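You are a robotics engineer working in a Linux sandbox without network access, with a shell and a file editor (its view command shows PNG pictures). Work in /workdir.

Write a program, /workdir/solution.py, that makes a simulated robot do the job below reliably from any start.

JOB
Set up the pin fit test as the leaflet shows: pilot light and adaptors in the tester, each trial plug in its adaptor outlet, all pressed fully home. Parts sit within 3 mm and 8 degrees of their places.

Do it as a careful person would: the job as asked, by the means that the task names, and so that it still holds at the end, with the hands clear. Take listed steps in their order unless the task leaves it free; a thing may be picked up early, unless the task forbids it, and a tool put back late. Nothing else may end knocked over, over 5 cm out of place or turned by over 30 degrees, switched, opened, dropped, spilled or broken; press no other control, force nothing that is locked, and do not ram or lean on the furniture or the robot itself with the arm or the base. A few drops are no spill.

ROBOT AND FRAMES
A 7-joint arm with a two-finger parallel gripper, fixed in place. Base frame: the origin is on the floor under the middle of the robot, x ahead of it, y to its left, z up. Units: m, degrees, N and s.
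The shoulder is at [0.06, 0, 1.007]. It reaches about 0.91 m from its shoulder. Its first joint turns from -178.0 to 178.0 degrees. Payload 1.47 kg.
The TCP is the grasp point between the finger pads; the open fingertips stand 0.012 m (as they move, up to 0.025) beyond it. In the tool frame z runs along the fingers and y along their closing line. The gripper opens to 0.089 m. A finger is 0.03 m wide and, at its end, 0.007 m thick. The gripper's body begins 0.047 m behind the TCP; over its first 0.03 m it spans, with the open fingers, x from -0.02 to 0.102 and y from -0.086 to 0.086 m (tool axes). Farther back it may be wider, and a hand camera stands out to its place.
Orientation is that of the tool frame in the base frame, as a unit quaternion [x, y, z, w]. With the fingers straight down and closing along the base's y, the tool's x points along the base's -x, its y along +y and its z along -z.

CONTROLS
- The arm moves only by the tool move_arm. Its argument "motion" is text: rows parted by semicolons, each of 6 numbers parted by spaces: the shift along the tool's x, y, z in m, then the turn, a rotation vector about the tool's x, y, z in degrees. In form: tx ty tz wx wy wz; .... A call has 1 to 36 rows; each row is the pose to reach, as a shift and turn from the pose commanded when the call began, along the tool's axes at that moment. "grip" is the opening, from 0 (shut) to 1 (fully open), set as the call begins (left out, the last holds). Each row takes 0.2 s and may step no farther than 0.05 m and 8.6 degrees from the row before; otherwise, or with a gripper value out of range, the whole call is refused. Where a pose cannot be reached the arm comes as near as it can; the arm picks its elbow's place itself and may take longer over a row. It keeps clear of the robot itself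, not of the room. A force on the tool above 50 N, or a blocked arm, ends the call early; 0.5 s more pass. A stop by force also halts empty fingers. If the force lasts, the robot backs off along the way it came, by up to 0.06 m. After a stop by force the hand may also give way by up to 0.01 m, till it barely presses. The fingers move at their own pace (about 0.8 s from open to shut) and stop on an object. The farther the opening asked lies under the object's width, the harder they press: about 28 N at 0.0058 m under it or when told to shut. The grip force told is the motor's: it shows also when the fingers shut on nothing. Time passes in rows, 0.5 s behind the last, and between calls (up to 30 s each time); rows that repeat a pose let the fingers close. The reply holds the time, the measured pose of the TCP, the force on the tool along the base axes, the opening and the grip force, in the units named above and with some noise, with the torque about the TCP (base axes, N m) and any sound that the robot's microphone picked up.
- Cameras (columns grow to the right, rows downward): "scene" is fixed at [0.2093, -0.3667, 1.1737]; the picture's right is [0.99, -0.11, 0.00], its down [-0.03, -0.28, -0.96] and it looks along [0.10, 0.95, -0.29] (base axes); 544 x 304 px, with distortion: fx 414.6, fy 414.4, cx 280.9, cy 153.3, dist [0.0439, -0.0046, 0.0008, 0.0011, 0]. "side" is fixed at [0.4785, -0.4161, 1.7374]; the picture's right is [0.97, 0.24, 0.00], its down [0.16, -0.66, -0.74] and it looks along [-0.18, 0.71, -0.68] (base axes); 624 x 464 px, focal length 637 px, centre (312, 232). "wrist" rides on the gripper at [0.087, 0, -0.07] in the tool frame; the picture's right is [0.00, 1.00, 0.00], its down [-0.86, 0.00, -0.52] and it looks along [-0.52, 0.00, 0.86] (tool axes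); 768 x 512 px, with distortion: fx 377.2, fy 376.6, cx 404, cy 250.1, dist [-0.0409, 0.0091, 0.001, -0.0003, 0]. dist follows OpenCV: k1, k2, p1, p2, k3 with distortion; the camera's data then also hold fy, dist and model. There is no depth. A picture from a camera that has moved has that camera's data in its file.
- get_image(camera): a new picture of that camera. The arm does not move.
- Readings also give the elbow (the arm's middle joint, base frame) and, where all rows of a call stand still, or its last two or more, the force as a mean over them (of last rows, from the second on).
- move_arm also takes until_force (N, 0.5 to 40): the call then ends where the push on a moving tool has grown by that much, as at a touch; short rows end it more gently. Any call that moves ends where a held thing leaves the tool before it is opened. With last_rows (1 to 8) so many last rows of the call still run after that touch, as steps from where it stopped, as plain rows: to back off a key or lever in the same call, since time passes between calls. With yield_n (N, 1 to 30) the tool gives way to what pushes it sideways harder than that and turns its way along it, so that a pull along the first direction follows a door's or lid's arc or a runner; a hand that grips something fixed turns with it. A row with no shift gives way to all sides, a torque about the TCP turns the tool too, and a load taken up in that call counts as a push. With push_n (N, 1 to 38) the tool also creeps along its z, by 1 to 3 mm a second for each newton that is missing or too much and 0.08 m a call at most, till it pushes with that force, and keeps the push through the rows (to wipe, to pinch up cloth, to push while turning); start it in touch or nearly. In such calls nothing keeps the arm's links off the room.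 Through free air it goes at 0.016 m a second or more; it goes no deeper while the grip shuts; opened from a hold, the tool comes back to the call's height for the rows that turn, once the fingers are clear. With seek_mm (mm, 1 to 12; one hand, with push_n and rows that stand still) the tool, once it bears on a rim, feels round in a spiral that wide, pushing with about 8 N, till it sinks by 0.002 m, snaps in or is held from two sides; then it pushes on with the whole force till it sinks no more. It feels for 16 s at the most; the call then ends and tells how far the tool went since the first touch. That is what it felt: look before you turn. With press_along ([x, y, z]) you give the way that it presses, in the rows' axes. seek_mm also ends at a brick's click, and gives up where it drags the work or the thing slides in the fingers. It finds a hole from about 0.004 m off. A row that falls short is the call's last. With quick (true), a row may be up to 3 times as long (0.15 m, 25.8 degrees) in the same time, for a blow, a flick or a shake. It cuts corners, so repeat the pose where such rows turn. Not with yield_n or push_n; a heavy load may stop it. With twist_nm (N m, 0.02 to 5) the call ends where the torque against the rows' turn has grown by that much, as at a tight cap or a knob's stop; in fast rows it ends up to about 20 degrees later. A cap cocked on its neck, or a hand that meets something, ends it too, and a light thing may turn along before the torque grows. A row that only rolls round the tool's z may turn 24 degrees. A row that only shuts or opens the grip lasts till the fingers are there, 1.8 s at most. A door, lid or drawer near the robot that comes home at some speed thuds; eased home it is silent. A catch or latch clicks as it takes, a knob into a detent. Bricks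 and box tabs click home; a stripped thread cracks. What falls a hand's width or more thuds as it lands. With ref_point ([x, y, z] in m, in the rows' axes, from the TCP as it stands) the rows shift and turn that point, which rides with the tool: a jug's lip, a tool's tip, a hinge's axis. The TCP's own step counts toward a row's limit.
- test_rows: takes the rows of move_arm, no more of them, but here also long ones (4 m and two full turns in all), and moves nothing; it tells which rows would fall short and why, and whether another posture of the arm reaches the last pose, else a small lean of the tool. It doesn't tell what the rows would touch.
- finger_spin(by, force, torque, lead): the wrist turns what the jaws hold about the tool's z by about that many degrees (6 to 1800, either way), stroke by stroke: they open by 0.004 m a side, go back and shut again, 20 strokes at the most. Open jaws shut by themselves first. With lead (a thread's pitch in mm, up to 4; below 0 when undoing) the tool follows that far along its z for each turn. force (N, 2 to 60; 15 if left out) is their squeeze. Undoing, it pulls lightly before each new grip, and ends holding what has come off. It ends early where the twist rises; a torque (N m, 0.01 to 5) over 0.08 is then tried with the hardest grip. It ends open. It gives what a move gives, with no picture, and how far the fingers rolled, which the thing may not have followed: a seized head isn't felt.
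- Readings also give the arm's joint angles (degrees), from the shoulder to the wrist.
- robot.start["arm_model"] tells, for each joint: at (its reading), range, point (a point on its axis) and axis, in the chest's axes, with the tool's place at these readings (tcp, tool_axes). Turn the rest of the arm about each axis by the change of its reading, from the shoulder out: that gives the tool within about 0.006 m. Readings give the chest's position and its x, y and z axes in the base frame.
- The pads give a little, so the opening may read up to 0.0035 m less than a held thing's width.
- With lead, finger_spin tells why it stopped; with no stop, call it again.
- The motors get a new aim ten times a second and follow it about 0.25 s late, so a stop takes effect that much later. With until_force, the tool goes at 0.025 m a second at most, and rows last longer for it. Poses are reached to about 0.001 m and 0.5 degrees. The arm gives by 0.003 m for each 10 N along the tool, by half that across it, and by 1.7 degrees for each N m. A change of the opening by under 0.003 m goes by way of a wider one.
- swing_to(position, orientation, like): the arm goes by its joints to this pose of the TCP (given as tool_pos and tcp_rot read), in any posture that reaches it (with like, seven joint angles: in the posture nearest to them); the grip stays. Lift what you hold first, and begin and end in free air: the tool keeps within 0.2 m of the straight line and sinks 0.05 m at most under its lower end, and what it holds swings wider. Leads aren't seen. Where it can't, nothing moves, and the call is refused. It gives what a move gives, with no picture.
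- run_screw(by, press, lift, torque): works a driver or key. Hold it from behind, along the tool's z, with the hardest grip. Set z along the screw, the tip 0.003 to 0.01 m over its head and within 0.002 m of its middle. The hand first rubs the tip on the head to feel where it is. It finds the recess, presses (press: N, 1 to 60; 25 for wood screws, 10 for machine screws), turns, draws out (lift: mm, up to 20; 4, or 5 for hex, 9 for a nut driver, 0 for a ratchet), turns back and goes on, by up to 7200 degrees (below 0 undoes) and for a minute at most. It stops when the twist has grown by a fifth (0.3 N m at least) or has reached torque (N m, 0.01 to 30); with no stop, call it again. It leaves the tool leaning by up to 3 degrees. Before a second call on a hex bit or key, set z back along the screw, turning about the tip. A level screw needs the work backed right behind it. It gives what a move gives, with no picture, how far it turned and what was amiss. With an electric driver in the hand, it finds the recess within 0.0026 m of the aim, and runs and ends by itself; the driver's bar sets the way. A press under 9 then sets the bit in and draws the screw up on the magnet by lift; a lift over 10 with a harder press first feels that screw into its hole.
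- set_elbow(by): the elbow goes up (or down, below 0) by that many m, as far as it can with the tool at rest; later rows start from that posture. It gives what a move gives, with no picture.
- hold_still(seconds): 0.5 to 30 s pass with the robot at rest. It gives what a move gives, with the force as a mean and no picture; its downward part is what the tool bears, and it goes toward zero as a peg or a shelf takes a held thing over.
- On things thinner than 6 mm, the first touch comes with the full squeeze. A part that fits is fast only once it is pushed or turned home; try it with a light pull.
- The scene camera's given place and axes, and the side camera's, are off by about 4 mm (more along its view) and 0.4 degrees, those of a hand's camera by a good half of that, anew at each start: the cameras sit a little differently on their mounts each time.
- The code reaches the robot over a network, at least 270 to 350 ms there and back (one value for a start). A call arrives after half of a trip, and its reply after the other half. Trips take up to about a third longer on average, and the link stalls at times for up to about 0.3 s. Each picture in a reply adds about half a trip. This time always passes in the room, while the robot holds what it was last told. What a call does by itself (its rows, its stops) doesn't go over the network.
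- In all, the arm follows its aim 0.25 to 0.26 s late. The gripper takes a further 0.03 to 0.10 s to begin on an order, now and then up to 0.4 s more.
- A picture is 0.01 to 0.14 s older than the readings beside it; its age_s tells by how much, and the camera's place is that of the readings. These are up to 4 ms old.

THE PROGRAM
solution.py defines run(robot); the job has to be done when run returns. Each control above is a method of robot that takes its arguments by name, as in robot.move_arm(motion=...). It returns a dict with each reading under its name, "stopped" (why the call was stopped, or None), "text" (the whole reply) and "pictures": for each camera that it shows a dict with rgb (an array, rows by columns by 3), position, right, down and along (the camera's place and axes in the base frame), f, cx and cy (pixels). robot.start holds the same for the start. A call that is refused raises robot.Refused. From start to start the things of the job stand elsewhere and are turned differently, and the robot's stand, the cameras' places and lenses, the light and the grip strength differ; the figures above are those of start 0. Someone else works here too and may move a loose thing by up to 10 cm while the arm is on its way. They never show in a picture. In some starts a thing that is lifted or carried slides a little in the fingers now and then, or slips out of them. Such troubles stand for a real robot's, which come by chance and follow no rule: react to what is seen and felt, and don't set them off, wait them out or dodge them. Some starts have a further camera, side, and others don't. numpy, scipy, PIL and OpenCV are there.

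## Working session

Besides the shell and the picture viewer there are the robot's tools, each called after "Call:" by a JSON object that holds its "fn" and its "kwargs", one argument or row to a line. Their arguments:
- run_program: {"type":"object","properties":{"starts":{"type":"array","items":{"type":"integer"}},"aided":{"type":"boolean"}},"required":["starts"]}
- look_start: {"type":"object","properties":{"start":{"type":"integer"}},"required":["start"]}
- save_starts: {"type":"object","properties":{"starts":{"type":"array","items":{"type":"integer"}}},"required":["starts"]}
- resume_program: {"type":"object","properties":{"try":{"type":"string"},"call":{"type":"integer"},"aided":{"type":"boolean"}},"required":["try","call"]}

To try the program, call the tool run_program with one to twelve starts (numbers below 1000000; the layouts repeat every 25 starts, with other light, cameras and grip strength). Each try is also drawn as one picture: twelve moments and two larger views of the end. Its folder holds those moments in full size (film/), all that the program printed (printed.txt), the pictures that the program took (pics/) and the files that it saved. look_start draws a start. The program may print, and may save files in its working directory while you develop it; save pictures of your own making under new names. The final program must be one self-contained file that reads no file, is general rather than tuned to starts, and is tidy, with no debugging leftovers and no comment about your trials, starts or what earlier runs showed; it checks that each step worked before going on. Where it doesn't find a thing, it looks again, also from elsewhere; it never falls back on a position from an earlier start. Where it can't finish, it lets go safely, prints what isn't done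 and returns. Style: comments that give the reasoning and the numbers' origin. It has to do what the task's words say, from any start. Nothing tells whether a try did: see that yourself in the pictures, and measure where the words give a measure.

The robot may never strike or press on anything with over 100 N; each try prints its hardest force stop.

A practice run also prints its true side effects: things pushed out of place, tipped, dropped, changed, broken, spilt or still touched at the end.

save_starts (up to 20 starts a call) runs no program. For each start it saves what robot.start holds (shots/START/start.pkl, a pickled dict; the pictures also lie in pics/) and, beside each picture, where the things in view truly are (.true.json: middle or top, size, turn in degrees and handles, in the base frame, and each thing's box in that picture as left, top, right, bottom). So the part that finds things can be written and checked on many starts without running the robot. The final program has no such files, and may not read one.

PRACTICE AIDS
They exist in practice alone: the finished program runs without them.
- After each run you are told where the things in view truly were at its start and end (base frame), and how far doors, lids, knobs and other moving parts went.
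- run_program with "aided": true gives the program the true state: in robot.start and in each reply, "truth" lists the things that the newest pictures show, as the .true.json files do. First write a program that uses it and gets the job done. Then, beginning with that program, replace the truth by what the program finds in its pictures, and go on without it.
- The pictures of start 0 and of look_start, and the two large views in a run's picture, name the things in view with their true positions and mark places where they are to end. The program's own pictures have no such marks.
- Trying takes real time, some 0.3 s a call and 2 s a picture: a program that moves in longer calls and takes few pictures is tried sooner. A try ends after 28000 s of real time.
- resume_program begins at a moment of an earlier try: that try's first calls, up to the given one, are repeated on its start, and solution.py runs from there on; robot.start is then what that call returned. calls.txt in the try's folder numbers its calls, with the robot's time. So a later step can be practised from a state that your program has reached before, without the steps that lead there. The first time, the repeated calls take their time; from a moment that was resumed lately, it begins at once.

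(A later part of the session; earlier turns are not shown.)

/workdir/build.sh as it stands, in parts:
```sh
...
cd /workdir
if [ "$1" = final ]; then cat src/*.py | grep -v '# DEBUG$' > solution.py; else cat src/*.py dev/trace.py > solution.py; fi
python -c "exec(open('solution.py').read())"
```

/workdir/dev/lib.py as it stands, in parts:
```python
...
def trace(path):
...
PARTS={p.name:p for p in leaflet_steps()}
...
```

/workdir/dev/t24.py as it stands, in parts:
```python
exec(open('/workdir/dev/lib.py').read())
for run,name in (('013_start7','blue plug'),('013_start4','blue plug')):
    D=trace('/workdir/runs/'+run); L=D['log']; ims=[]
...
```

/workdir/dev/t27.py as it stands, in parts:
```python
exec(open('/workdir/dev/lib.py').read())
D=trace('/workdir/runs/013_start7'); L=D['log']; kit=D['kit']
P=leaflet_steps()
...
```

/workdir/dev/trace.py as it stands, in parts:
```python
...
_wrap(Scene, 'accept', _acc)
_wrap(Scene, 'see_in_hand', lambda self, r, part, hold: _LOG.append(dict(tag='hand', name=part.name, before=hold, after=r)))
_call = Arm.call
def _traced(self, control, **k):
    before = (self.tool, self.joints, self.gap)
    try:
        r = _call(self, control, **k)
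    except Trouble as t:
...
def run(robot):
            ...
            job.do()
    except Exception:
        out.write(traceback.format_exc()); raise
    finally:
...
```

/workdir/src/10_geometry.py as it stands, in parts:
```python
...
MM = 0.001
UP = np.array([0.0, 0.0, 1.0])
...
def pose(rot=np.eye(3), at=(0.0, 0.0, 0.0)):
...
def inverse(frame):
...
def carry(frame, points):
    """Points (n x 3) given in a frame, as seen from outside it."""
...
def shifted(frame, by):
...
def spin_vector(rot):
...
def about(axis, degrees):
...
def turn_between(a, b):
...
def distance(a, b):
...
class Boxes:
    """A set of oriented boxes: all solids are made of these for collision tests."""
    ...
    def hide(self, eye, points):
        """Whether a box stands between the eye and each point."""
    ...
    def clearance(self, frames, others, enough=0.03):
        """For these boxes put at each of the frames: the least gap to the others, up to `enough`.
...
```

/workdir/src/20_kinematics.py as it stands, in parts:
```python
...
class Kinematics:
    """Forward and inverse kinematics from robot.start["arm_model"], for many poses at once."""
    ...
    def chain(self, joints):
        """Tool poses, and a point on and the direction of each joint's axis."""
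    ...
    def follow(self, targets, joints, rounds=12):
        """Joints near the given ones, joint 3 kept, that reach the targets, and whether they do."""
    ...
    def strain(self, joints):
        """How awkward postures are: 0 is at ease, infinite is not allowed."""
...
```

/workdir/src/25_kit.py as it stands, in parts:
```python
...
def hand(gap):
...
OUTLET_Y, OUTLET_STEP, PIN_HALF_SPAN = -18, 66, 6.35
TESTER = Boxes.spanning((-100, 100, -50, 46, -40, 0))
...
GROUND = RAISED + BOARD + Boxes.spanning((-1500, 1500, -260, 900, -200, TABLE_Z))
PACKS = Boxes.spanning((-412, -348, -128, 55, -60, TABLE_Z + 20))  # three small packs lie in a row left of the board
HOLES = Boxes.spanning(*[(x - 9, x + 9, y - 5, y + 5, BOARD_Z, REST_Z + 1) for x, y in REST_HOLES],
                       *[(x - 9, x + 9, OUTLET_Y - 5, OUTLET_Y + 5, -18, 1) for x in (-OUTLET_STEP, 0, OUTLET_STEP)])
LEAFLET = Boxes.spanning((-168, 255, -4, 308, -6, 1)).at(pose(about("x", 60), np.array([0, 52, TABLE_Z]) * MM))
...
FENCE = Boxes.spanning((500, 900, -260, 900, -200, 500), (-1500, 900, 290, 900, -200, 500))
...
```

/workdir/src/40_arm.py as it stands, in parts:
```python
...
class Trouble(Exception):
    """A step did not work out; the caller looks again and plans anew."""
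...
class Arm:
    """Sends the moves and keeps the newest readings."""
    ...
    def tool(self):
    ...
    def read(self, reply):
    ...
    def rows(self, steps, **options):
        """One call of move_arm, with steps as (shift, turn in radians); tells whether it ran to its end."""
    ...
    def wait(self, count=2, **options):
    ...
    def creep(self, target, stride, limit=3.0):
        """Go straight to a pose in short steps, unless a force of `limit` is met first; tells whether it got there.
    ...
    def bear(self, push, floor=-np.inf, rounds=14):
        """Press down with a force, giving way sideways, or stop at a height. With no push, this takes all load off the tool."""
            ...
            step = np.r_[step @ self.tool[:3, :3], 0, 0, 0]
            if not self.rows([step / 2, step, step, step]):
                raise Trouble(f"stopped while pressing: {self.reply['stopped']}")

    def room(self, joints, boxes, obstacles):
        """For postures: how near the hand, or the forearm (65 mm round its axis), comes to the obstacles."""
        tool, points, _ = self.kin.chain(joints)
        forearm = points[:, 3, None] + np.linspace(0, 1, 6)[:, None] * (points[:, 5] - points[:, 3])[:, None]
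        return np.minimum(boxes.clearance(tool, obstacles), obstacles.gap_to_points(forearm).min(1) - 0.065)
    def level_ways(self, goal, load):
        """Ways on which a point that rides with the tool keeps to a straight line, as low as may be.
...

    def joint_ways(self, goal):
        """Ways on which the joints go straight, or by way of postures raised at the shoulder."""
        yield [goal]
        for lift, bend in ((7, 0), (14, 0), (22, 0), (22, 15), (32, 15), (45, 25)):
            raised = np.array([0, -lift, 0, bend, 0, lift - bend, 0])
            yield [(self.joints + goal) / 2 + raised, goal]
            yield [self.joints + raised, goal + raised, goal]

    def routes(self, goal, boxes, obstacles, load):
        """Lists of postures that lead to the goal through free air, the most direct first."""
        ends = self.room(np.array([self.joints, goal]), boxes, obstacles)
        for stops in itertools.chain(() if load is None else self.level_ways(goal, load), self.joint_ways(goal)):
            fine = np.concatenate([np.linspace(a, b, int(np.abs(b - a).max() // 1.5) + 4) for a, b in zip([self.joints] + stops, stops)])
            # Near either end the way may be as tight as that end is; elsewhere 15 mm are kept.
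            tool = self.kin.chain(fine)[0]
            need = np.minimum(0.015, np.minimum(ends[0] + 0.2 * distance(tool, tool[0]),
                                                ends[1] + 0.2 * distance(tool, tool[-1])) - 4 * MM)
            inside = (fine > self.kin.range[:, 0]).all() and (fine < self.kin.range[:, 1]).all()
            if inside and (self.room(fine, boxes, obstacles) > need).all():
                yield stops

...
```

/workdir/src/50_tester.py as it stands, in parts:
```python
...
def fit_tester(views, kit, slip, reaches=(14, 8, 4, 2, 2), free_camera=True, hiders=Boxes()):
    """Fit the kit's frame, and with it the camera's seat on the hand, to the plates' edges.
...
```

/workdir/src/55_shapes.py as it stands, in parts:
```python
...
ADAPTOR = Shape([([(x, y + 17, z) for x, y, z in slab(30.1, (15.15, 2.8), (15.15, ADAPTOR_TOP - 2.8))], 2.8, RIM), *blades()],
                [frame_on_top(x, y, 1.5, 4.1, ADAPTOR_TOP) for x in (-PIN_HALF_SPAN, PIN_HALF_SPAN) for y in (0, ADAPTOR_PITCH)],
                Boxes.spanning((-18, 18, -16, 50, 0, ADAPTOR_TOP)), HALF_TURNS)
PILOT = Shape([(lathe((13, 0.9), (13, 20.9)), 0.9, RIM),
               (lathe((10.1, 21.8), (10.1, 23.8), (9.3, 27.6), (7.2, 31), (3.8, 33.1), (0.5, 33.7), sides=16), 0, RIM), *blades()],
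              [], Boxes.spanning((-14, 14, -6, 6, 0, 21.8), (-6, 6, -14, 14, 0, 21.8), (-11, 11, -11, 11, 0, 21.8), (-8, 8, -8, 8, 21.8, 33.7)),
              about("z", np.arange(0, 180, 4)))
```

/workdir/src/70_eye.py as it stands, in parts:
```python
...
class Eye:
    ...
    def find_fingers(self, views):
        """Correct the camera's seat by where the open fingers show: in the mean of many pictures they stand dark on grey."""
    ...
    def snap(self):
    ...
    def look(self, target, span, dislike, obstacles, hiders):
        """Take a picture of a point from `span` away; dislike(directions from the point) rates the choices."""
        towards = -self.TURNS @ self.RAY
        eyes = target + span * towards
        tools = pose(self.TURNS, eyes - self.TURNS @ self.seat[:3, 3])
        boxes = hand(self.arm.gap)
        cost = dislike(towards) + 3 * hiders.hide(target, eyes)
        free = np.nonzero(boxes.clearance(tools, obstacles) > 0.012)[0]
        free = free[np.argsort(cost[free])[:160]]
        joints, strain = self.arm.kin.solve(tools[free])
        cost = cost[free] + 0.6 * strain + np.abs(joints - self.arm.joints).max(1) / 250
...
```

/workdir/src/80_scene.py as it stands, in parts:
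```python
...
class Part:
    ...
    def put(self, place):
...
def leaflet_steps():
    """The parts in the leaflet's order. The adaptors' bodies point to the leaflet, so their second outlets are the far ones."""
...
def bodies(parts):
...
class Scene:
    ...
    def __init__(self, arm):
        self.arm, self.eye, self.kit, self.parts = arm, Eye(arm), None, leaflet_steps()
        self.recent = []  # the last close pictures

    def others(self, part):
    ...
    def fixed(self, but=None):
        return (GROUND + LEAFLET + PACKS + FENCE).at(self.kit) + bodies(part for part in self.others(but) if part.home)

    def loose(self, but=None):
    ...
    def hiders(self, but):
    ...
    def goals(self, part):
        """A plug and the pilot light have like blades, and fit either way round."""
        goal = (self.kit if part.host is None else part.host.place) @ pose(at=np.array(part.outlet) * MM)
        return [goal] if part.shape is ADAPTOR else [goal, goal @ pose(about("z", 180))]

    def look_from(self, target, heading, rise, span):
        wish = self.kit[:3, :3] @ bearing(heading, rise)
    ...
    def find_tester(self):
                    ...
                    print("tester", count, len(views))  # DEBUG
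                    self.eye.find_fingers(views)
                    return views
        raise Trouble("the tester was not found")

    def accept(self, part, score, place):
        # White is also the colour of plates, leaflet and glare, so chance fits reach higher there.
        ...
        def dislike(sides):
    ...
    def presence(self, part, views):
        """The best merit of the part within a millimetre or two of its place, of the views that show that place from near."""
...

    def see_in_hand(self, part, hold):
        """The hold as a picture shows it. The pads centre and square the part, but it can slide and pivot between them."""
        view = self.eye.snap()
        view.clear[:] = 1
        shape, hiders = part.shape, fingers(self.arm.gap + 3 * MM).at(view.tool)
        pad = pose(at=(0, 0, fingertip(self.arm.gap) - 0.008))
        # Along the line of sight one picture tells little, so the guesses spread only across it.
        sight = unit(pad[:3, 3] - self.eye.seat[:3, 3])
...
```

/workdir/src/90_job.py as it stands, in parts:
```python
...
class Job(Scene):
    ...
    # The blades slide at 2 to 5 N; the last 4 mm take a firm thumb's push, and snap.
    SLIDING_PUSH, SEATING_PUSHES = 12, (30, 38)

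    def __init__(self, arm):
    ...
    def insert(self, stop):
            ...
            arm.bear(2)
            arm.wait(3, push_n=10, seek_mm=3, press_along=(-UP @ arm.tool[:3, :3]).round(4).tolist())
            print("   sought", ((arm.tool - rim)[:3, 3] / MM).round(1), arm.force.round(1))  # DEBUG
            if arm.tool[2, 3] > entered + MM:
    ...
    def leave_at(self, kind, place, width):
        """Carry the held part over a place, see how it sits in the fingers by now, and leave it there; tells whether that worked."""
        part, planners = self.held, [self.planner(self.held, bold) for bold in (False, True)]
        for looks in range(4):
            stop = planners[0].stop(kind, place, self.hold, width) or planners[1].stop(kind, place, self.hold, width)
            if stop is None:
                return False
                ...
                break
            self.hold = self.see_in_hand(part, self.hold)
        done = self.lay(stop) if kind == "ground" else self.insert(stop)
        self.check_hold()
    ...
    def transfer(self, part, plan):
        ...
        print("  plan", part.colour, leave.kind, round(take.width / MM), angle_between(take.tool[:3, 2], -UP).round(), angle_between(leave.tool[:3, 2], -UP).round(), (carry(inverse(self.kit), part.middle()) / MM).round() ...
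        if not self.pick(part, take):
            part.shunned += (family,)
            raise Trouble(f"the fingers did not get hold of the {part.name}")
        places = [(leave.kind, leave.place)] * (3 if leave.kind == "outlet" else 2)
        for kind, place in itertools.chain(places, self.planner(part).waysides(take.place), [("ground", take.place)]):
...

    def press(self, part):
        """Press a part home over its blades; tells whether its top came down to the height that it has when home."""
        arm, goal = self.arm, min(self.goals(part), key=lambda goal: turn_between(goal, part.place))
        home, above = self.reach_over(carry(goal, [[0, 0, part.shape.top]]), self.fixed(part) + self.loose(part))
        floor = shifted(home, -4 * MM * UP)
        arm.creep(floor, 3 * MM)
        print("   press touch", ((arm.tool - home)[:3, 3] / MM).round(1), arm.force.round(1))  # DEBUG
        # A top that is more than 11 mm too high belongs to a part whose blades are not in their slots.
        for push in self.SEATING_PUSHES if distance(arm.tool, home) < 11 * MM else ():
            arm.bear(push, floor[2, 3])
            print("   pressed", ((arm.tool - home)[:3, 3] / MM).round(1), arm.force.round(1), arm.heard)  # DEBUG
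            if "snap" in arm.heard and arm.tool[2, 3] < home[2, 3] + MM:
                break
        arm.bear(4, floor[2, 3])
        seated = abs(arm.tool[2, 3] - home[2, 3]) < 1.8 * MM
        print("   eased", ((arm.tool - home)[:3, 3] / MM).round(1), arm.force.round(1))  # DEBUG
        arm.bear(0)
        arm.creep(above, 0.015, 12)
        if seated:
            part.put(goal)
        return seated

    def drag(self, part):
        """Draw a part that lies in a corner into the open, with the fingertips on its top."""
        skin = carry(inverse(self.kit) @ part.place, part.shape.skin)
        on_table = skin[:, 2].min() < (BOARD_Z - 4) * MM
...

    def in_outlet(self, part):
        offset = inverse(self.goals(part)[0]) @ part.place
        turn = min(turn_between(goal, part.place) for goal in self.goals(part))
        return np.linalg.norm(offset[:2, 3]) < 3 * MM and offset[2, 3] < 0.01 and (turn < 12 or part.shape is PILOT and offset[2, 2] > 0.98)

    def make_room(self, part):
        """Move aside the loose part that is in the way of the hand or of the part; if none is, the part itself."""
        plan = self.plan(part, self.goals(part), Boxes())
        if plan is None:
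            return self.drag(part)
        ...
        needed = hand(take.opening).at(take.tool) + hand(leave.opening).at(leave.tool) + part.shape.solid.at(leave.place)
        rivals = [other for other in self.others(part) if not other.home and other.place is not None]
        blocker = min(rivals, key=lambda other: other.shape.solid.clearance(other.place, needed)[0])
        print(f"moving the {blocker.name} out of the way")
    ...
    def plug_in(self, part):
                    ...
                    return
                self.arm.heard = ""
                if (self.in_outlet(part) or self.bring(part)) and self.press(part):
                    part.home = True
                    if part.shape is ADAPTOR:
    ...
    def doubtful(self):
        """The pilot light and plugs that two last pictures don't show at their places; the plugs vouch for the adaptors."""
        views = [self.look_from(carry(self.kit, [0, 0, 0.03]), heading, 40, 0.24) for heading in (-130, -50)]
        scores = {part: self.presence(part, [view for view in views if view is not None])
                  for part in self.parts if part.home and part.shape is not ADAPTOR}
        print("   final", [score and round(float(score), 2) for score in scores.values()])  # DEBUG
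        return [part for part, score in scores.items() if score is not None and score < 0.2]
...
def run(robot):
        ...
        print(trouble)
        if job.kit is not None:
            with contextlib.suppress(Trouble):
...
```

```bash
cd /workdir && export OMP_NUM_THREADS=1 OPENBLAS_NUM_THREADS=1 && python - <<'E'
import re
p='src/40_arm.py'; s=open(p).read()
old=s[s.index('    def joint_ways(self, goal):'):s.index('    def routes(self')]
new='''    def joint_ways(self, goal):
        """Ways on which the joints go straight, or by way of postures raised at the shoulder."""
        yield [goal]
        for lift, bend in ((7, 0), (14, 0), (22, 0), (22, 15), (32, 15), (45, 25)):
            raised = np.array([0, -lift, 0, bend, 0, lift - bend, 0])
            yield [(self.joints + goal) / 2 + raised, goal]
            yield [self.joints + raised, goal + raised, goal]

    def roundabout_ways(self, goal, boxes, obstacles):
        """Ways for awkward postures: straight up at both ends, and between them by one of many scattered postures."""
        ends = np.array([self.joints, goal])
        for lift in (0.06, 0.14):
            high, reached = self.kin.follow(shifted(self.kin.chain(ends)[0], lift * UP), ends)
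            high = np.where((reached & np.isfinite(self.kin.strain(high)))[:, None], high, ends)
            halts = high.mean(0) + np.random.default_rng(0).normal(0, 22, (400, 7))
            halts = halts[np.isfinite(self.kin.strain(halts)) & (self.room(halts, boxes, obstacles) > 0.025)]
            for halt in halts[np.argsort(np.linalg.norm(halts - high.mean(0), axis=1))[:40]]:
                yield [high[0], halt, high[1], goal]

'''
s=s.replace(old,new)
s=s.replace('''        for stops in itertools.chain(() if load is None else self.level_ways(goal, load), self.joint_ways(goal)):
''','''        for stops in itertools.chain(() if load is None else self.level_ways(goal, load), self.joint_ways(goal),
                                     self.roundabout_ways(goal, boxes, obstacles)):
''')
open(p,'w').write(s)
E
cat > dev/t26.py <<'E'
exec(open('/workdir/dev/lib.py').read())
for run in ('013_start0','013_start2'):
    D=trace('/workdir/runs/'+run); L=D['log']
    arm=Arm.__new__(Arm); arm.kin=Kinematics(D['start'])
    seen=set()
    for i,l in enumerate(L):
        if l['tag']=='noway':
            key=tuple(l['q'].round(-1))+tuple(l['goal'].round(-1))
            if key in seen: continue
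            seen.add(key)
            if len(seen)>4 and i<700: continue
            arm.joints=l['q']; hb=Boxes(*l['hand']); ob=Boxes(*l['obstacles'])
            t=time.time(); r=next(arm.routes(l['goal'],hb,ob,l['load']),None)
            if r is None: print(run,i,'none',time.time()-t); continue
            fine=np.concatenate([np.linspace(a,b,20) for a,b in zip([arm.joints]+r,r)])
            T=carry(inverse(D['kit']),arm.kin.chain(fine)[0][:,:3,3])
            print(run,i,round(time.time()-t,1),r[1].round(),(T.min(0)/MM).round(),(T.max(0)/MM).round())
E
python dev/t26.py
```

```text
013_start0 770 0.8 [ 75.  20. -19. 122.  13. -32. -61.] [  99. -128.   72.] [150.  55. 248.]
013_start2 546 0.5 [ 12.  16.  25. 124. -16. -34. -54.] [  84. -135.   87.] [150.  -9. 286.]
013_start2 547 0.5 [ 14.  18.  25. 122. -16. -33. -83.] [  67. -135.   87.] [150.   2. 284.]
013_start2 548 0.5 [ 12.  15.  25. 126. -17. -35. -39.] [  83. -148.   87.] [150. -16. 283.]
013_start2 549 0.6 [  5.  18.  25. 120.  19. -26.  19.] [ 149. -135.   87.] [301. -36. 250.]
013_start2 941 0.6 [ 87.  29. -25.  99.  22.  -3.  28.] [-185. -124.   67.] [-75.  39. 233.]
013_start2 951 0.7 [ 88.  20. -23. 116.  12. -24. -55.] [-173. -124.   67.] [-75. -11. 268.]
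013_start2 971 0.7 [ 89.  20. -24. 116.  13. -24. -55.] [-173. -124.   67.] [-74. -11. 268.]
013_start2 981 0.6 [ 87.  30. -24.  99.  22.  -3.  28.] [-184. -124.   67.] [-75.  40. 232.]
013_start2 1167 0.6 [ 90.  27. -23. 104.  11.  -8. -10.] [-229. -124.   67.] [-73.  11. 238.]
013_start2 1177 0.5 [ 87.  22. -25. 113.  27. -18.  69.] [-109. -124.   67.] [-74.  14. 259.]
013_start2 1187 0.6 [ 90.  27. -24. 104.  11.  -8. -10.] [-228. -124.   67.] [-73.  12. 240.]
```

```bash
cd /workdir && export OMP_NUM_THREADS=1 OPENBLAS_NUM_THREADS=1 && cat > dev/t28.py <<'E'
exec(open('/workdir/dev/lib.py').read())
for run in ('013_start0','013_start4','013_start7'):
    D=trace('/workdir/runs/'+run); L=D['log']; kit=D['kit']
    order=[p.name for p in leaflet_steps()]
    for i,l in enumerate(L):
        if l['tag']=='hand':
            j=max(k for k in range(i) if L[k]['tag']=='pic'); v=D['view'](j); p=PARTS[l['name']]
            place=v.tool@inverse(l['after'])
            at=carry(inverse(kit),place[:3,3])/MM
            if abs(at[0])>80 or not -30<at[1]<30: continue
            hid=p.shape.solid.at(place)
            for n in order[:order.index(l['name'])]:
                if D['parts'][n][0] is not None: hid=hid+PARTS[n].shape.body.at(D['parts'][n][0])
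            k,_,count=fit_tester([v],kit,D['slip'],free_camera=False,hiders=hid)
            d=inverse(kit)@k
            print(run,L[j]['time'],l['name'],count,(d[:3,3]/MM).round(1),np.degrees(spin_vector(d[:3,:3])).round(1))
E
python dev/t28.py
```

```text
013_start0 150.7 pilot light 110 [-0.   0.1 -0. ] [ 0. -0.  0.]
013_start0 333.8 white adaptor 96 [ 0.3 -0.   0.2] [-0. -0. -0.]
013_start0 505.5 black adaptor 59 [ 0.  -0.1 -0.3] [-0. -0.  0.]
013_start0 793.4 blue plug 43 [-0.1  0.4  0.1] [-0.   0.   0.1]
013_start0 970.6 green plug 66 [-0.   0.2  0.2] [-0.   0.   0.1]
013_start0 1262.7 yellow plug 96 [-0.2  0.1 -0. ] [-0. -0. -0.]
013_start0 1436.7 red plug 64 [-0.4  0.1 -0.8] [-0. -0. -0.]
013_start4 165.1 pilot light 98 [ 0.4 -0.4 -0.6] [0.  0.  0.1]
013_start4 326.2 white adaptor 98 [-0.3  0.2  0.1] [-0. -0.  0.]
013_start4 490.7 black adaptor 57 [-0.2 -0.  -0.2] [-0.  -0.   0.1]
013_start4 867.3 green plug 83 [-0.2 -0.2 -0.6] [-0.  -0.   0.2]
013_start4 1141.5 yellow plug 33 [0.3 0.3 0.1] [-0.  -0.   0.1]
013_start4 1320.5 red plug 6 [ 0.1 -0.2 -0. ] [0.  0.  0.2]
013_start7 145.4 pilot light 93 [0.2 0.  0.1] [0. 0. 0.]
013_start7 298.0 white adaptor 95 [-0.5  0.   0.7] [-0.   0.   0.1]
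013_start7 460.4 black adaptor 56 [ 0.4 -0.2  0.6] [0.  0.  0.1]
013_start7 561.7 black adaptor 96 [0.1 0.2 0.4] [-0.  0.  0.]
013_start7 880.8 green plug 35 [ 0.3 -0.2  0.1] [-0.  -0.  -0.3]
013_start7 2325.7 yellow plug 60 [1.8 3.8 0.1] [ 0.  -0.   1.5]
013_start7 2501.1 red plug 20 [1.9 3.5 0.4] [0.  0.  1.4]
013_start7 2558.6 red plug 20 [1.7 3.4 1. ] [ 0.  -0.   1.4]
013_start7 3118.5 green plug 66 [1.9 3.5 0.2] [ 0.  -0.   1.4]
013_start7 3351.4 green plug 68 [ 2.3  4.  -0.6] [-0.   0.   1.6]
013_start7 3410.1 green plug 67 [2.6 4.6 0.1] [-0.  -0.   1.7]
013_start7 3574.8 yellow plug 28 [2.3 3.8 0.2] [0.  0.  1.8]
013_start7 3725.9 red plug 58 [ 1.8  2.9 -1.4] [-0.   0.   1.4]
```

```bash
cd /workdir && export OMP_NUM_THREADS=1 OPENBLAS_NUM_THREADS=1 && cat > dev/t29.py <<'E'
exec(open('/workdir/dev/lib.py').read())
D=trace('/workdir/runs/013_start4'); L=D['log']; kit=D['kit']
for i in range(448,476):
    l=L[i]
    if l['tag']=='call': print(i,l['time'],'swing' if 'like' in l['args'] else 'rows',(carry(inverse(kit),l['tool'][:3,3])/MM).round(1),l['force'].round(1),round(l['gap']/MM,1),l['stopped'],l['text'][-200:].replace('\n',' | '))
E
python dev/t29.py
```

```text
448 637.2 swing [-236.5  -77.2   43.2] [0.8 0.4 0.3] 30.1 None 
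449 638.4 swing [-236.7  -77.6   39.1] [-0.  -0.5  0.7] 30.1 None 
450 639.5 swing [-236.8  -77.4   35.6] [0.3 0.4 0.1] 30.1 None 
451 640.5 swing [-236.5  -77.7   31.8] [ 0.3  0.8 -0.6] 30.1 None 
452 641.6 swing [-236.6  -78.1   28.4] [-0.1  0.7 -0.9] 30.1 None 
453 642.6 swing [-236.7  -77.6   24.2] [ 0.4 -0.1  0.3] 30.1 None 
454 643.7 swing [-236.8  -77.4   21. ] [ 0.8 -0.1 -0.5] 30.1 None 
455 644.7 swing [-236.5  -77.1   17.4] [0.5 1.  0.1] 30.1 None 
456 645.7 swing [-236.6  -78.1   13.7] [-0.4  0.2  0.5] 30.1 None 
457 647.1 rows [-236.6  -78.1   14. ] [0.2 0.2 0. ] 16.0 None 
458 648.4 rows [-236.6  -78.1   14. ] [ 0.6  0.4 -0. ] 16.0 None 
459 649.4 swing [-236.8  -77.7   20.1] [-0.4  0.4  0.1] 16.0 None 
460 650.5 swing [-236.5  -77.8   25.7] [ 0.2 -0.3 -0.2] 16.0 None 
461 651.5 swing [-236.5  -78.2   31.7] [-0.4  0.2 -0.2] 16.0 None 
462 652.6 swing [-236.2  -78.4   61.5] [ 0.5 -0.3 -0. ] 10.6 None 
463 653.7 swing [-235.9  -78.4   62.4] [ 0.2 -0.5  0.5] 0.0 the held thing left the tool; the commanded pose is now the measured one 2024] | chest position: [0.0001, -0.0001, 1.0069] | chest axes: [[1.0, 0.0, 0.0], [0.0, 1.0, 0.0001], [0.0, -0.0001, 1.0]] | stopped: the held thing left the tool; the commanded pose is now the measured one
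464 655.1 rows [-236.1  -78.2   62.8] [0.5 0.  0. ] 0.0 None 
465 656.2 swing [-235.8  -78.    66.2] [ 0.6 -0.1  0.3] 0.0 None 
466 658.7 swing [-260.9 -167.   140.4] [ 0.3 -0.5 -0.1] 0.0 None 
467 659.7 rows [-261.  -166.5  140.6] [0.1 0.  0. ] 0.0 None 
469 662.8 swing [-210.8 -166.8  141.2] [ 0.6  0.7 -0.1] 0.0 None 
470 663.9 rows [-211.  -166.8  141. ] [ 0.2 -0.2  0. ] 0.0 None 
472 666.8 swing [-235.4  -76.8  165.9] [0.5 1.  0.6] 0.0 None 
473 667.8 rows [-235.3  -76.7  165.8] [0.3 0.  0.3] 0.0 None 
```

```bash
cd /workdir && export OMP_NUM_THREADS=1 OPENBLAS_NUM_THREADS=1 && python - <<'E'
def sub(p,a,b):
    s=open(p).read(); assert s.count(a)==1,(p,a,s.count(a)); open(p,'w').write(s.replace(a,b))
# look: adaptive span
sub('src/70_eye.py','''        """Take a picture of a point from `span` away; dislike(directions from the point) rates the choices."""
        towards = -self.TURNS @ self.RAY
        eyes = target + span * towards
        tools = pose(self.TURNS, eyes - self.TURNS @ self.seat[:3, 3])
        boxes = hand(self.arm.gap)
        cost = dislike(towards) + 3 * hiders.hide(target, eyes)
        free = np.nonzero(boxes.clearance(tools, obstacles) > 0.012)[0]
        free = free[np.argsort(cost[free])[:160]]
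''','''        """Take a picture of a point from `span` away, or as much farther as the hand needs.

        dislike(directions from the point) rates the choices. Returns None if the arm can take none."""
        towards, boxes = -self.TURNS @ self.RAY, hand(self.arm.gap)
        spans = span + np.array([0, 0.012, 0.025, 0.04, 0.06, 0.09])
        tools = pose(self.TURNS, target + spans[:, None, None] * towards - self.TURNS @ self.seat[:3, 3])
        clear = boxes.clearance(tools, obstacles).reshape(len(spans), -1) > 0.013
        tools, spans = tools[clear.argmax(0), np.arange(len(towards))], spans[clear.argmax(0)]
        cost = dislike(towards) + 3 * hiders.hide(target, target + spans[:, None] * towards) + (spans - span) / 0.03
        free = np.nonzero(clear.any(0))[0]
        free = free[np.argsort(cost[free])[:200]]
''')
sub('src/25_kit.py','*[(x - 9, x + 9, OUTLET_Y - 5, OUTLET_Y + 5, -18, 1)','*[(x - 15, x + 15, OUTLET_Y - 11, OUTLET_Y + 11, -18, 1)')
sub('src/40_arm.py','''                raise Trouble(f"stopped while pressing: {self.reply['stopped']}")
''','''                break
''')
sub('src/40_arm.py','''            if not self.rows([step / 2, step, step, step]):
                break
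''','''            if not self.rows([step / 2, step, step, step]):
                break

    def push_down(self, push, count, **options):
        """Leave the pressing to the robot's own force control, for so many rows."""
        self.wait(count, push_n=push, press_along=(-UP @ self.tool[:3, :3]).round(4).tolist(), **options)
''')
S='src/80_scene.py'
sub(S,'''        self.recent = []  # the last close pictures
''','''        self.tester = None  # its own frame: at first the kit's, but it can slide on the board
        self.recent = []    # the last close pictures
''')
sub(S,'''        return (GROUND + LEAFLET + PACKS + FENCE).at(self.kit) + bodies(part for part in self.others(but) if part.home)
''','''        return ((GROUND + LEAFLET + PACKS + FENCE).at(self.kit) + TESTER.at(self.tester)
                + bodies(part for part in self.others(but) if part.home))
''')
sub(S,'goal = (self.kit if part.host is None','goal = (self.tester if part.host is None')
sub(S,'''                    self.eye.find_fingers(views)
''','''                    self.eye.find_fingers(views)
                    self.tester = self.kit
''')
sub(S,'''    def accept(self, part''','''    def follow_tester(self, views, hiders=Boxes()):
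        """Take up a slide of the tester, and of all that is home in it. One picture of its plates gives that to 0.4 mm."""
        frame, _, count = fit_tester(views, self.tester, self.eye.slip, free_camera=False, hiders=hiders + bodies(self.parts))
        seen = inverse(self.tester) @ frame
        slide = pose(about("z", np.degrees(np.arctan2(seen[1, 0], seen[0, 0]))), seen[:3, 3] * [1, 1, 0])
        print("   tester", count, (seen[:3, 3] / MM).round(1), np.degrees(spin_vector(slide[:3, :3]))[2].round(1))  # DEBUG
        if count >= 18 and abs(seen[2, 3]) < 2 * MM and (np.linalg.norm(slide[:3, 3]) > 0.9 * MM or turn_between(slide, np.eye(4)) > 0.6):
            move = self.tester @ slide @ inverse(self.tester)
            self.tester = move @ self.tester
            for part in self.parts:
                if part.home:
                    part.put(move @ part.place)

    def see_tester(self):
        """Two pictures of the tester and all that is in it."""
        views = [self.look_from(carry(self.tester, [0, 0, 0.03]), heading, 42, 0.24) for heading in (-130, -50)]
        views = [view for view in views if view is not None]
        if views:
            self.follow_tester(views)
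        return views

    def accept(self, part''')
sub(S,'''    def see_in_hand(self, part, hold):
        """The hold as a picture shows it. The pads centre and square the part, but it can slide and pivot between them."""
        view = self.eye.snap()
        view.clear[:] = 1
''','''    def see_in_hand(self, part, hold, view):
        """The hold as a picture shows it. The pads centre and square the part, but it can slide and pivot between them."""
        view.clear[:] = 1
''')
J='src/90_job.py'
sub(J,'''    SLIDING_PUSH, SEATING_PUSHES = 12, (30, 38)
''','''    SLIDING_PUSH, SEATING_PUSH, HARDEST_PUSH = 12, 30, 38
''')
sub(J,'''            arm.wait(3, push_n=10, seek_mm=3, press_along=(-UP @ arm.tool[:3, :3]).round(4).tolist())
''','''            arm.push_down(10, 3, seek_mm=3)
''')
sub(J,'''        part, planners = self.held, [self.planner(self.held, bold) for bold in (False, True)]
        for looks in range(4):
            stop = planners[0].stop(kind, place, self.hold, width) or planners[1].stop(kind, place, self.hold, width)
''','''        part = self.held
        for looks in range(4):
            place = self.nearest_goal(part, place) if kind == "outlet" else place
            stop = self.planner(part).stop(kind, place, self.hold, width) or self.planner(part, True).stop(kind, place, self.hold, width)
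''')
sub(J,'''            self.hold = self.see_in_hand(part, self.hold)
''','''            view = self.eye.snap()
            if kind == "outlet":
                self.follow_tester([view], part.shape.solid.at(view.tool @ inverse(self.hold)))
            self.hold = self.see_in_hand(part, self.hold, view)
''')
sub(S,'''    def look_from(self''','''    def nearest_goal(self, part, place):
        return min(self.goals(part), key=lambda goal: turn_between(goal, place))

    def look_from(self''')
sub(J,'''        if not self.pick(part, take):
            part.shunned += (family,)
            raise Trouble(f"the fingers did not get hold of the {part.name}")
''','''        try:
            taken = self.pick(part, take)
        except NoWay:
            taken = False
        if not taken:
            part.shunned += (family,)
            raise Trouble(f"the fingers did not get hold of the {part.name}")
''')
s=open(J).read()
old=s[s.index('    def press(self, part):'):s.index('    def drag(self')]
new='''    def press(self, part):
        """Press a part home over its blades; tells whether its top came down to the height that it has when home."""
        arm, goal = self.arm, self.nearest_goal(part, part.place)
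        home, above = self.reach_over(carry(goal, [[0, 0, part.shape.top]]), self.fixed(part) + self.loose(part))
        floor, seated = shifted(home, -4 * MM * UP), False
        arm.creep(floor, 3 * MM)
        print("   press touch", ((arm.tool - home)[:3, 3] / MM).round(1), arm.force.round(1))  # DEBUG
        # A top that is more than 11 mm too high belongs to a part whose blades are not in their slots.
        if distance(arm.tool, home) < 11 * MM:
            arm.heard = ""
            arm.bear(self.SEATING_PUSH, floor[2, 3])
            print("   pressed", ((arm.tool - home)[:3, 3] / MM).round(1), arm.force.round(1), arm.heard)  # DEBUG
            if part.colour == "red": arm.heard = ""  # DEBUG
            if "snap" not in arm.heard and arm.tool[2, 3] > floor[2, 3] + MM:
                arm.push_down(self.HARDEST_PUSH, 10)
                print("   hardest", ((arm.tool - home)[:3, 3] / MM).round(1), arm.force.round(1), arm.heard, arm.reply["stopped"])  # DEBUG
            # Before it snaps a part stands 4.5 mm proud; the height is read to about 1.5 mm.
            seated = -2.5 * MM < arm.tool[2, 3] - home[2, 3] < (3.5 if "snap" in arm.heard else 2.4) * MM
        arm.bear(0)
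        arm.creep(above, 0.015, 12)
        if seated:
            part.put(goal)
        return seated

'''
open(J,'w').write(s.replace(old,new))
s=open(J).read()
old=s[s.index('    def in_outlet(self, part):'):s.index('    def make_room(self')]
new='''    def in_outlet(self, part):
        """A part that stands upright this low over its outlet has its blades in the slots."""
        if part.place is None or not (part.host is None or part.host.home):
            return False
        offset = inverse(self.nearest_goal(part, part.place)) @ part.place
        square = offset[2, 2] > 0.98 and (part.shape is PILOT or offset[0, 0] > 0.96)
        return square and np.linalg.norm(offset[:2, 3]) < 8 * MM and offset[2, 3] < 0.01

'''
open(J,'w').write(s.replace(old,new))
sub(J,'''        rivals = [other for other in self.others(part) if not other.home and other.place is not None]
''','''        rivals = [other for other in self.others(part) if other.place is not None and not self.in_outlet(other)]
        if not rivals:
            return self.drag(part)
''')
sub(J,'''                self.arm.heard = ""
                if (self.in_outlet(part) or self.bring(part)) and self.press(part):
''','''                if self.in_outlet(part):
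                    self.see_tester()
                if (self.in_outlet(part) or self.bring(part)) and self.press(part):
''')
sub(J,'''        views = [self.look_from(carry(self.kit, [0, 0, 0.03]), heading, 40, 0.24) for heading in (-130, -50)]
        scores = {part: self.presence(part, [view for view in views if view is not None])
                  for part in self.parts if part.home and part.shape is not ADAPTOR}
''','''        views = self.see_tester()
        scores = {part: self.presence(part, views) for part in self.parts if part.home and part.shape is not ADAPTOR}
''')
sub(J,'''        if job.kit is not None:''','''        if job.tester is not None:''')
T='dev/trace.py'
sub(T,"lambda self, r, part, hold: _LOG","lambda self, r, part, hold, view: _LOG")
sub(T,'''    before = (self.tool, self.joints, self.gap)
''','''    before = (self.tool, self.joints, self.gap)
    if self.reply['time'] > 2700: raise _Late()
''')
sub(T,'''_call = Arm.call
''','''class _Late(Exception): pass
_call = Arm.call
''')
sub(T,'''    except Exception:
''','''    except _Late:
        out.write('CUT OFF\\n')
    except Exception:
''')
E
./build.sh && cat > dev/sum.py <<'E'
import sys,glob,re,os
for d in sorted(glob.glob(f'/workdir/runs/{sys.argv[1]}_start*'),key=lambda d:int(d.split('start')[-1])):
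    if len(sys.argv)>2 and d.split('start')[-1] not in sys.argv[2:]: continue
    t=open(d+'/notes.txt').read().split('\n'); out=[]
    for l in t:
        s=l.strip()
        num=[float(x) for x in re.findall(r'-?\d+\.?\d*',s)]
        if s.startswith('presence') or s.startswith('fingers') or s.startswith('seated'): continue
        if s.startswith('=='): out.append('\n =%s@%d'%(s.split()[1],num[-1])); continue
        if s.startswith('tester'):
            if l.startswith(' ') and (abs(num[1])>0.8 or abs(num[2])>0.8): out.append(s)
            continue
        if s.startswith('pick at') and max(map(abs,num[:3]))<1.2 and max(map(abs,num[3:]))<2: continue
        if s.startswith('gap') and abs(num[0]-num[1])<1 and max(map(abs,num[2:]))<4: continue
        if s.startswith('in hand') and num[0]>0.42 and max(map(abs,num[2:5]))<1.6 and max(map(abs,num[5:]))<4: continue
        if s.startswith('touch') and num[2]<-2: continue
        if s.startswith('in [') and num[2]<-8.5: continue
        if s.startswith('laid') and abs(num[2])<2.5: continue
        if s.startswith('press touch') and 3.5<num[2]<7: continue
        if s.startswith('pressed') and 'snap' in s and num[2]<1.5: out.append('ok'); continue
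        if s.startswith('plan'): s=re.sub(r'\s+',' ',s.replace('.0','').replace('.',''))[5:]; s=s.split(' ',1)[1]
        if s: out.append(re.sub(r'\s+',' ',s))
    res=[];n=0
    for o in out:
        if res and res[-1].rstrip('*')==o: res[-1]+='*'
        else: res.append(o)
    print('#',os.path.basename(d),'; '.join(res).replace('; \n','\n'))
E
python dev/sum.py 013 0
```

```text
# 013_start0 
 =pilot@52; outlet 28 30 30 [ -43 -145 -4]; ok; eased [-0.2 -0.5 0.4] [-0.2 0.1 3.8]
 =white@258; outlet 66 30 0 [-277 -53 -19]; ok; eased [-1. -0.9 1. ] [0.4 0.6 3.7]
 =black@447; outlet 36 17 15 [263 13 -19]; ok; eased [ 0.3 -1.1 0.8] [-0.2 0.4 4.8]
 =blue@616; ground 27 23 23 [-105 -80 -28]; outlet 27 60 30 [ 75 -114 -28]; ok; eased [0.1 0.4 1.2] [0.5 0.8 4.3]
 =green@908; outlet 16 0 0 [ 240 -164 -11]; ok; eased [-1.5 -1.6 1.4] [-0.3 0.1 4.7]
 =yellow@1067; hole 27 8 83 [150 -66 -28]; no way True; no free way for the arm; no way True; no free way for the arm; outlet 27 7 7 [-190 -20 4]; ok; eased [-0.3 -0.8 1. ] [-0.1 0.4 3.9]
 =red@1372; outlet 27 0 0 [-110 -164 -11]; ok; eased [-0.3 -1.2 1.3] [0.4 0.4 5. ]; final [0.33, 0.47, 0.61, 0.66, 0.68]
```

Call:
{"fn": "run_program", "kwargs": {
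  "starts": [1,3,5,6,8,9,10,11,12,13,14,15]
}}

```text
start 1: the simulator could not run this start; take another

start 3: the simulator could not run this start; take another

start 5: the program ran to its end; ended at 2065 s after 935 calls; force stops 0; side effects: none; picture: runs/014_start5/film.png
truly, at the start (base frame, m): orange pilot light middle [0.594, 0.287, 0.774], turned -13.0 degrees; white twin adaptor middle [0.136, 0.651, 0.766], turned 17.0 degrees; black twin adaptor middle [0.416, 0.381, 0.77], turned -63.0 degrees; blue trial plug middle [0.25, 0.552, 0.77], turned 75.0 degrees; green trial plug middle [0.628, 0.316, 0.779], turned -57.0 degrees; yellow trial plug middle [0.516, 0.412, 0.77], turned -45.0 degrees; red trial plug middle [0.196, 0.725, 0.779], turned 6.0 degrees; pin fit test work board middle [0.424, 0.509, 0.765], turned -45.0 degrees; pin fit tester middle [0.458, 0.543, 0.78], turned -45.0 degrees
truly, at the end (base frame, m): orange pilot light middle [0.447, 0.532, 0.807], turned 135.0 degrees; white twin adaptor middle [0.412, 0.591, 0.804], turned -45.0 degrees; black twin adaptor middle [0.506, 0.498, 0.804], turned -45.0 degrees; blue trial plug middle [0.424, 0.603, 0.839], turned 135.0 degrees; green trial plug middle [0.517, 0.509, 0.839], turned 135.0 degrees; yellow trial plug middle [0.4, 0.579, 0.839], turned 136.0 degrees; red trial plug middle [0.493, 0.485, 0.839], turned -45.0 degrees; pin fit tester middle [0.458, 0.544, 0.78], turned -45.0 degrees; pin fit test work board middle [0.424, 0.509, 0.765], turned -45.0 degrees; pin fit test leaflet middle [0.597, 0.622, 0.883], turned -45.0 degrees
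truly, parts that move: white sample box inner wall turns from 90 (shut) to 0 (open) degrees: 0 at the start, 0 to 0 on the way, 0 at the end; white sample box left front ear turns from 90 (shut) to 0 (open) degrees: -0 at the start, -0 to -0 on the way, -0 at the end; white sample box wall top turns from 90 (shut) to 0 (open) degrees: -0 at the start, -0 to -0 on the way, -0 at the end; white sample box front wall turns from 90 (shut) to 0 (open) degrees: -0 at the start, -0 to -0 on the way, -0 at the end; white sample box left side turns from 90 (shut) to 0 (open) degrees: -0 at the start, -0 to -0 on the way, -0 at the end; white sample box right front ear turns from 90 (shut) to 0 (open) degrees: -0 at the start, -0 to -0 on the way, -0 at the end
home 7 real 4505

start 6: the simulator could not run this start; take another

start 8: the simulator could not run this start; take another

start 9: the program ran to its end; ended at 2192 s after 966 calls; force stops 0; side effects: none; picture: runs/014_start9/film.png
truly, at the start (base frame, m): orange pilot light middle [0.144, 0.553, 0.774], turned 100.0 degrees; white twin adaptor middle [0.15, 0.71, 0.768], turned 160.0 degrees; black twin adaptor middle [0.539, 0.376, 0.785], turned 91.0 degrees; blue trial plug middle [0.292, 0.409, 0.766], turned -79.0 degrees; green trial plug middle [0.356, 0.4, 0.77], turned 111.0 degrees; yellow trial plug middle [0.542, 0.287, 0.779], turned 39.0 degrees; red trial plug middle [0.273, 0.497, 0.77], turned -66.0 degrees; pin fit test work board middle [0.353, 0.509, 0.765], turned -45.0 degrees; pin fit tester middle [0.387, 0.543, 0.78], turned -45.0 degrees
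truly, at the end (base frame, m): orange pilot light middle [0.376, 0.532, 0.807], turned -44.0 degrees; white twin adaptor middle [0.342, 0.591, 0.804], turned -45.0 degrees; black twin adaptor middle [0.435, 0.497, 0.804], turned -46.0 degrees; blue trial plug middle [0.354, 0.603, 0.839], turned 135.0 degrees; green trial plug middle [0.447, 0.509, 0.839], turned 133.0 degrees; yellow trial plug middle [0.329, 0.579, 0.839], turned -45.0 degrees; red trial plug middle [0.423, 0.485, 0.839], turned 135.0 degrees; pin fit tester middle [0.388, 0.543, 0.78], turned -45.0 degrees; pin fit test work board middle [0.354, 0.509, 0.765], turned -45.0 degrees; pin fit test leaflet middle [0.526, 0.622, 0.883], turned -45.0 degrees
truly, parts that move: white sample box inner wall turns from 90 (shut) to 0 (open) degrees: 0 at the start, 0 to 0 on the way, 0 at the end; white sample box left front ear turns from 90 (shut) to 0 (open) degrees: -0 at the start, -0 to -0 on the way, -0 at the end; white sample box wall top turns from 90 (shut) to 0 (open) degrees: -0 at the start, -0 to -0 on the way, -0 at the end; white sample box front wall turns from 90 (shut) to 0 (open) degrees: -0 at the start, -0 to -0 on the way, -0 at the end; white sample box left side turns from 90 (shut) to 0 (open) degrees: -0 at the start, -0 to -0 on the way, -0 at the end; white sample box right front ear turns from 90 (shut) to 0 (open) degrees: -0 at the start, -0 to -0 on the way, -0 at the end; red wire root turns from -90 (shut) to 90 (open) degrees: -0 at the start, -0 to -0 on the way, -0 at the end; red wire turns from -90 (shut) to 90 (open) degrees: -0 at the start, -0 to -0 on the way, -0 at the end
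home 7 real 4589

start 10: the simulator could not run this start; take another

start 11: the program did not end by itself; ended at 53 s after 37 calls; force stops 0; side effects: none; picture: runs/014_start11/film.png
truly, at the start (base frame, m): orange pilot light middle [0.322, 0.41, 0.786], turned 50.0 degrees; white twin adaptor middle [0.143, 0.74, 0.768], turned 160.0 degrees; black twin adaptor middle [0.5, 0.464, 0.777], turned -44.0 degrees; blue trial plug middle [0.215, 0.636, 0.77], turned 35.0 degrees; green trial plug middle [0.427, 0.301, 0.77], turned 40.0 degrees; yellow trial plug middle [0.364, 0.341, 0.766], turned 107.0 degrees; red trial plug middle [0.334, 0.495, 0.787], turned 45.0 degrees
truly, at the end (base frame, m): orange pilot light middle [0.322, 0.41, 0.786], turned 50.0 degrees; white twin adaptor middle [0.143, 0.74, 0.768], turned 160.0 degrees; black twin adaptor middle [0.5, 0.464, 0.777], turned -44.0 degrees; blue trial plug middle [0.215, 0.636, 0.77], turned 35.0 degrees; green trial plug middle [0.427, 0.301, 0.77], turned 40.0 degrees; yellow trial plug middle [0.364, 0.341, 0.766], turned 107.0 degrees; red trial plug middle [0.334, 0.495, 0.787], turned 45.0 degrees; pin fit tester middle [0.387, 0.543, 0.78], turned -45.0 degrees; pin fit test work board middle [0.353, 0.509, 0.765], turned -45.0 degrees; pin fit test leaflet middle [0.526, 0.622, 0.883], turned -45.0 degrees
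truly, parts that move: white sample box inner wall turns from 90 (shut) to 0 (open) degrees: 0 at the start, 0 to 0 on the way, 0 at the end; white sample box left front ear turns from 90 (shut) to 0 (open) degrees: -0 at the start, -0 to -0 on the way, -0 at the end; white sample box wall top turns from 90 (shut) to 0 (open) degrees: -0 at the start, -0 to -0 on the way, -0 at the end; white sample box front wall turns from 90 (shut) to 0 (open) degrees: -0 at the start, -0 to -0 on the way, -0 at the end; white sample box left side turns from 90 (shut) to 0 (open) degrees: -0 at the start, -0 to -0 on the way, -0 at the end; white sample box right front ear turns from 90 (shut) to 0 (open) degrees: -0 at the start, -0 to -0 on the way, -0 at the end

start 12: the simulator could not run this start; take another

start 13: the simulator could not run this start; take another

start 14: the simulator could not run this start; take another

start 15: the program ran to its end; ended at 2205 s after 994 calls; force stops 0; side effects: none; picture: runs/014_start15/film.png
truly, at the start (base frame, m): orange pilot light middle [0.434, 0.301, 0.786], turned -121.0 degrees; white twin adaptor middle [0.21, 0.575, 0.766], turned -107.0 degrees; black twin adaptor middle [0.628, 0.188, 0.77], turned 19.0 degrees; blue trial plug middle [0.365, 0.389, 0.77], turned -118.0 degrees; green trial plug middle [0.403, 0.349, 0.781], turned 135.0 degrees; yellow trial plug middle [0.387, 0.265, 0.77], turned -116.0 degrees; red trial plug middle [0.346, 0.496, 0.77], turned -57.0 degrees; pin fit test work board middle [0.424, 0.368, 0.765], turned -45.0 degrees; pin fit tester middle [0.458, 0.402, 0.78], turned -45.0 degrees; pin fit test leaflet middle [0.597, 0.481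, 0.883], turned -45.0 degrees
truly, at the end (base frame, m): orange pilot light middle [0.447, 0.391, 0.807], turned 134.0 degrees; white twin adaptor middle [0.413, 0.45, 0.804], turned -45.0 degrees; black twin adaptor middle [0.506, 0.356, 0.804], turned -45.0 degrees; blue trial plug middle [0.424, 0.461, 0.839], turned 135.0 degrees; green trial plug middle [0.517, 0.368, 0.839], turned -45.0 degrees; yellow trial plug middle [0.4, 0.437, 0.839], turned 135.0 degrees; red trial plug middle [0.493, 0.343, 0.839], turned 135.0 degrees; pin fit tester middle [0.458, 0.402, 0.78], turned -45.0 degrees; pin fit test work board middle [0.424, 0.368, 0.765], turned -45.0 degrees; pin fit test leaflet middle [0.597, 0.481, 0.883], turned -45.0 degrees
truly, parts that move: white sample box inner wall turns from 90 (shut) to 0 (open) degrees: 0 at the start, 0 to 0 on the way, 0 at the end; white sample box wall top turns from 90 (shut) to 0 (open) degrees: -0 at the start, -0 to -0 on the way, -0 at the end; white sample box left front ear turns from 90 (shut) to 0 (open) degrees: -0 at the start, -0 to -0 on the way, -0 at the end; white sample box front wall turns from 90 (shut) to 0 (open) degrees: -0 at the start, -0 to -0 on the way, -0 at the end; white sample box right front ear turns from 90 (shut) to 0 (open) degrees: -0 at the start, -0 to -0 on the way, -0 at the end; white sample box left side turns from 90 (shut) to 0 (open) degrees: -0 at the start, -0 to -0 on the way, -0 at the end; red wire root turns from -90 (shut) to 90 (open) degrees: -0 at the start, -0 to -0 on the way, -0 at the end; red wire turns from -90 (shut) to 90 (open) degrees: -0 at the start, -0 to -0 on the way, -0 at the end
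home 7 real 4720
```

```bash
cd /workdir && ls runs | tail -14 && ls -la runs/014_start11 && cat runs/014_start11/printed.txt; free -m; dmesg 2>/dev/null | tail -5; cat /sys/fs/cgroup/memory.events 2>/dev/null; cat /sys/fs/cgroup/memory.max 2>/dev/null; ps aux --sort=-rss | head -5 | cut -c1-200
```

```text
013_start4
013_start7
014_start1
014_start10
014_start11
014_start12
014_start13
014_start14
014_start15
014_start3
014_start5
014_start6
014_start8
014_start9
total 1772
drwxr-xr-x  4 agent agent    4096 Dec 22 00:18 .
drwxr-xr-x 40 agent agent    4096 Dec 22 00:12 ..
-rw-r--r--  1 agent agent     699 Jan  1  1970 calls.txt
drwxr-xr-x  2 agent agent    4096 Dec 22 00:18 film
-rw-r--r--  1 agent agent 1677072 Jan  1  1970 film.png
drwxr-xr-x  2 agent agent    4096 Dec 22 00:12 pics
-rw-r--r--  1 agent agent       0 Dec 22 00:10 printed.txt
-rw-r--r--  1 agent agent  112010 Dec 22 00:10 solution.py
               total        used        free      shared  buff/cache   available
Mem:            3984         252        3837          13          38        3732
Swap:              0           0           0
USER       PID %CPU %MEM    VSZ   RSS TTY      STAT START   TIME COMMAND
root         1  1.5  0.3  67584 13504 ?        S<Ll Dec21   3:15 /process_api --firecracker-init --addr 0.0.0.0:2024 --max-ws-buffer-size 32768 --block-local-connections --log-vsock-port 5002 --contro
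agent    27009  0.0  0.1   7112  4204 ?        R    01:39   0:00 ps aux --sort=-rss
agent    27011  0.0  0.0   7696  3416 ?        S    01:39   0:00 cut -c1-200
```

```bash
cd /workdir && python dev/sum.py 014 5 9 15
```

```text
# 014_start5 
 =pilot@55; outlet 28 7 7 [277 -87 -16]; in hand 0.49 0.49 [ 0.3 0. -0.3] [-0.9 1.9 -5.9]; ok
 =white@331; outlet 36 3 15 [-305 -152 -25]; in hand 0.62 0.58 [-1.3 0. 1.1] [ 0. -5.3 -0. ]; ok
 =black@590; outlet 66 4 0 [ 85 -145 -21]; ok
 =blue@848; ground 58 76 15 [-146 -139 -28]; outlet 16 60 30 [ 76 -115 -22]; ok
 =green@1285; outlet 16 0 0 [281 -43 -11]; ok
 =yellow@1526; outlet 27 7 83 [135 -62 -28]; refused; ok
 =red@1801; outlet 27 7 8 [-314 -59 -11]; ok; hardest [ 0.4 -0.2 0.1] [-3.9 -4.8 37.3] None; final [0.38, 0.43, 0.59, 0.63, 0.7]
# 014_start9 low fit pilot light 0.32
 =pilot@136; outlet 28 30 30 [-179 -167 -16]; ok
 =white@458; ground 27 7 8 [-293 -55 -30]; outlet 66 65 23 [-104 -101 -18]; tester 65 [-0.9  0.   0.3] 0.0; ok
 =black@888; outlet 66 6 0 [226 -13 -6]; ok
 =blue@1146; outlet 27 37 68 [ 23 -173 -34]; ok
 =green@1404; outlet 27 16 75 [ 82 -118 -28]; ok
 =yellow@1647; outlet 27 0 0 [291 -74 -12]; ok
 =red@1901; outlet 27 15 75 [ -51 -122 -28]; ok; hardest [0. 0.4 0.1] [-3.2 -3.9 37.1] None; final [0.26, 0.47, 0.55, 0.58, 0.66]
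# 014_start15 
 =pilot@50; outlet 28 31 30 [ 54 -90 -4]; in hand 0.51 0.51 [ 0.3 -0. 0.2] [-2.5 0.2 -4.3]; ok
 =white@362; outlet 36 3 15 [-296 -53 -25]; ok
 =black@619; outlet 66 4 0 [271 -33 -20]; in hand 0.72 0.67 [0.6 0.1 2.9] [ 0.1 -0. -0.1]; ok
 =blue@865; moving the green plug out of the way; hole 27 9 45 [ -1 -72 -12]; outlet 27 22 68 [-94 -84 -28]; ok
 =green@1305; outlet 16 1 0 [-225 -105 3]; ok
 =yellow@1527; outlet 27 7 83 [ 38 -151 -28]; refused**; no way True; no free way for the arm; ok
 =red@1780; ground 58 0 0 [-148 -22 -28]; outlet 27 14 75 [ 74 -116 -28]; refused; ok; hardest [ 0. -0.5 0.3] [-3.3 -2.5 37.1] None; final [0.32, 0.47, 0.6, 0.61, 0.66]
```

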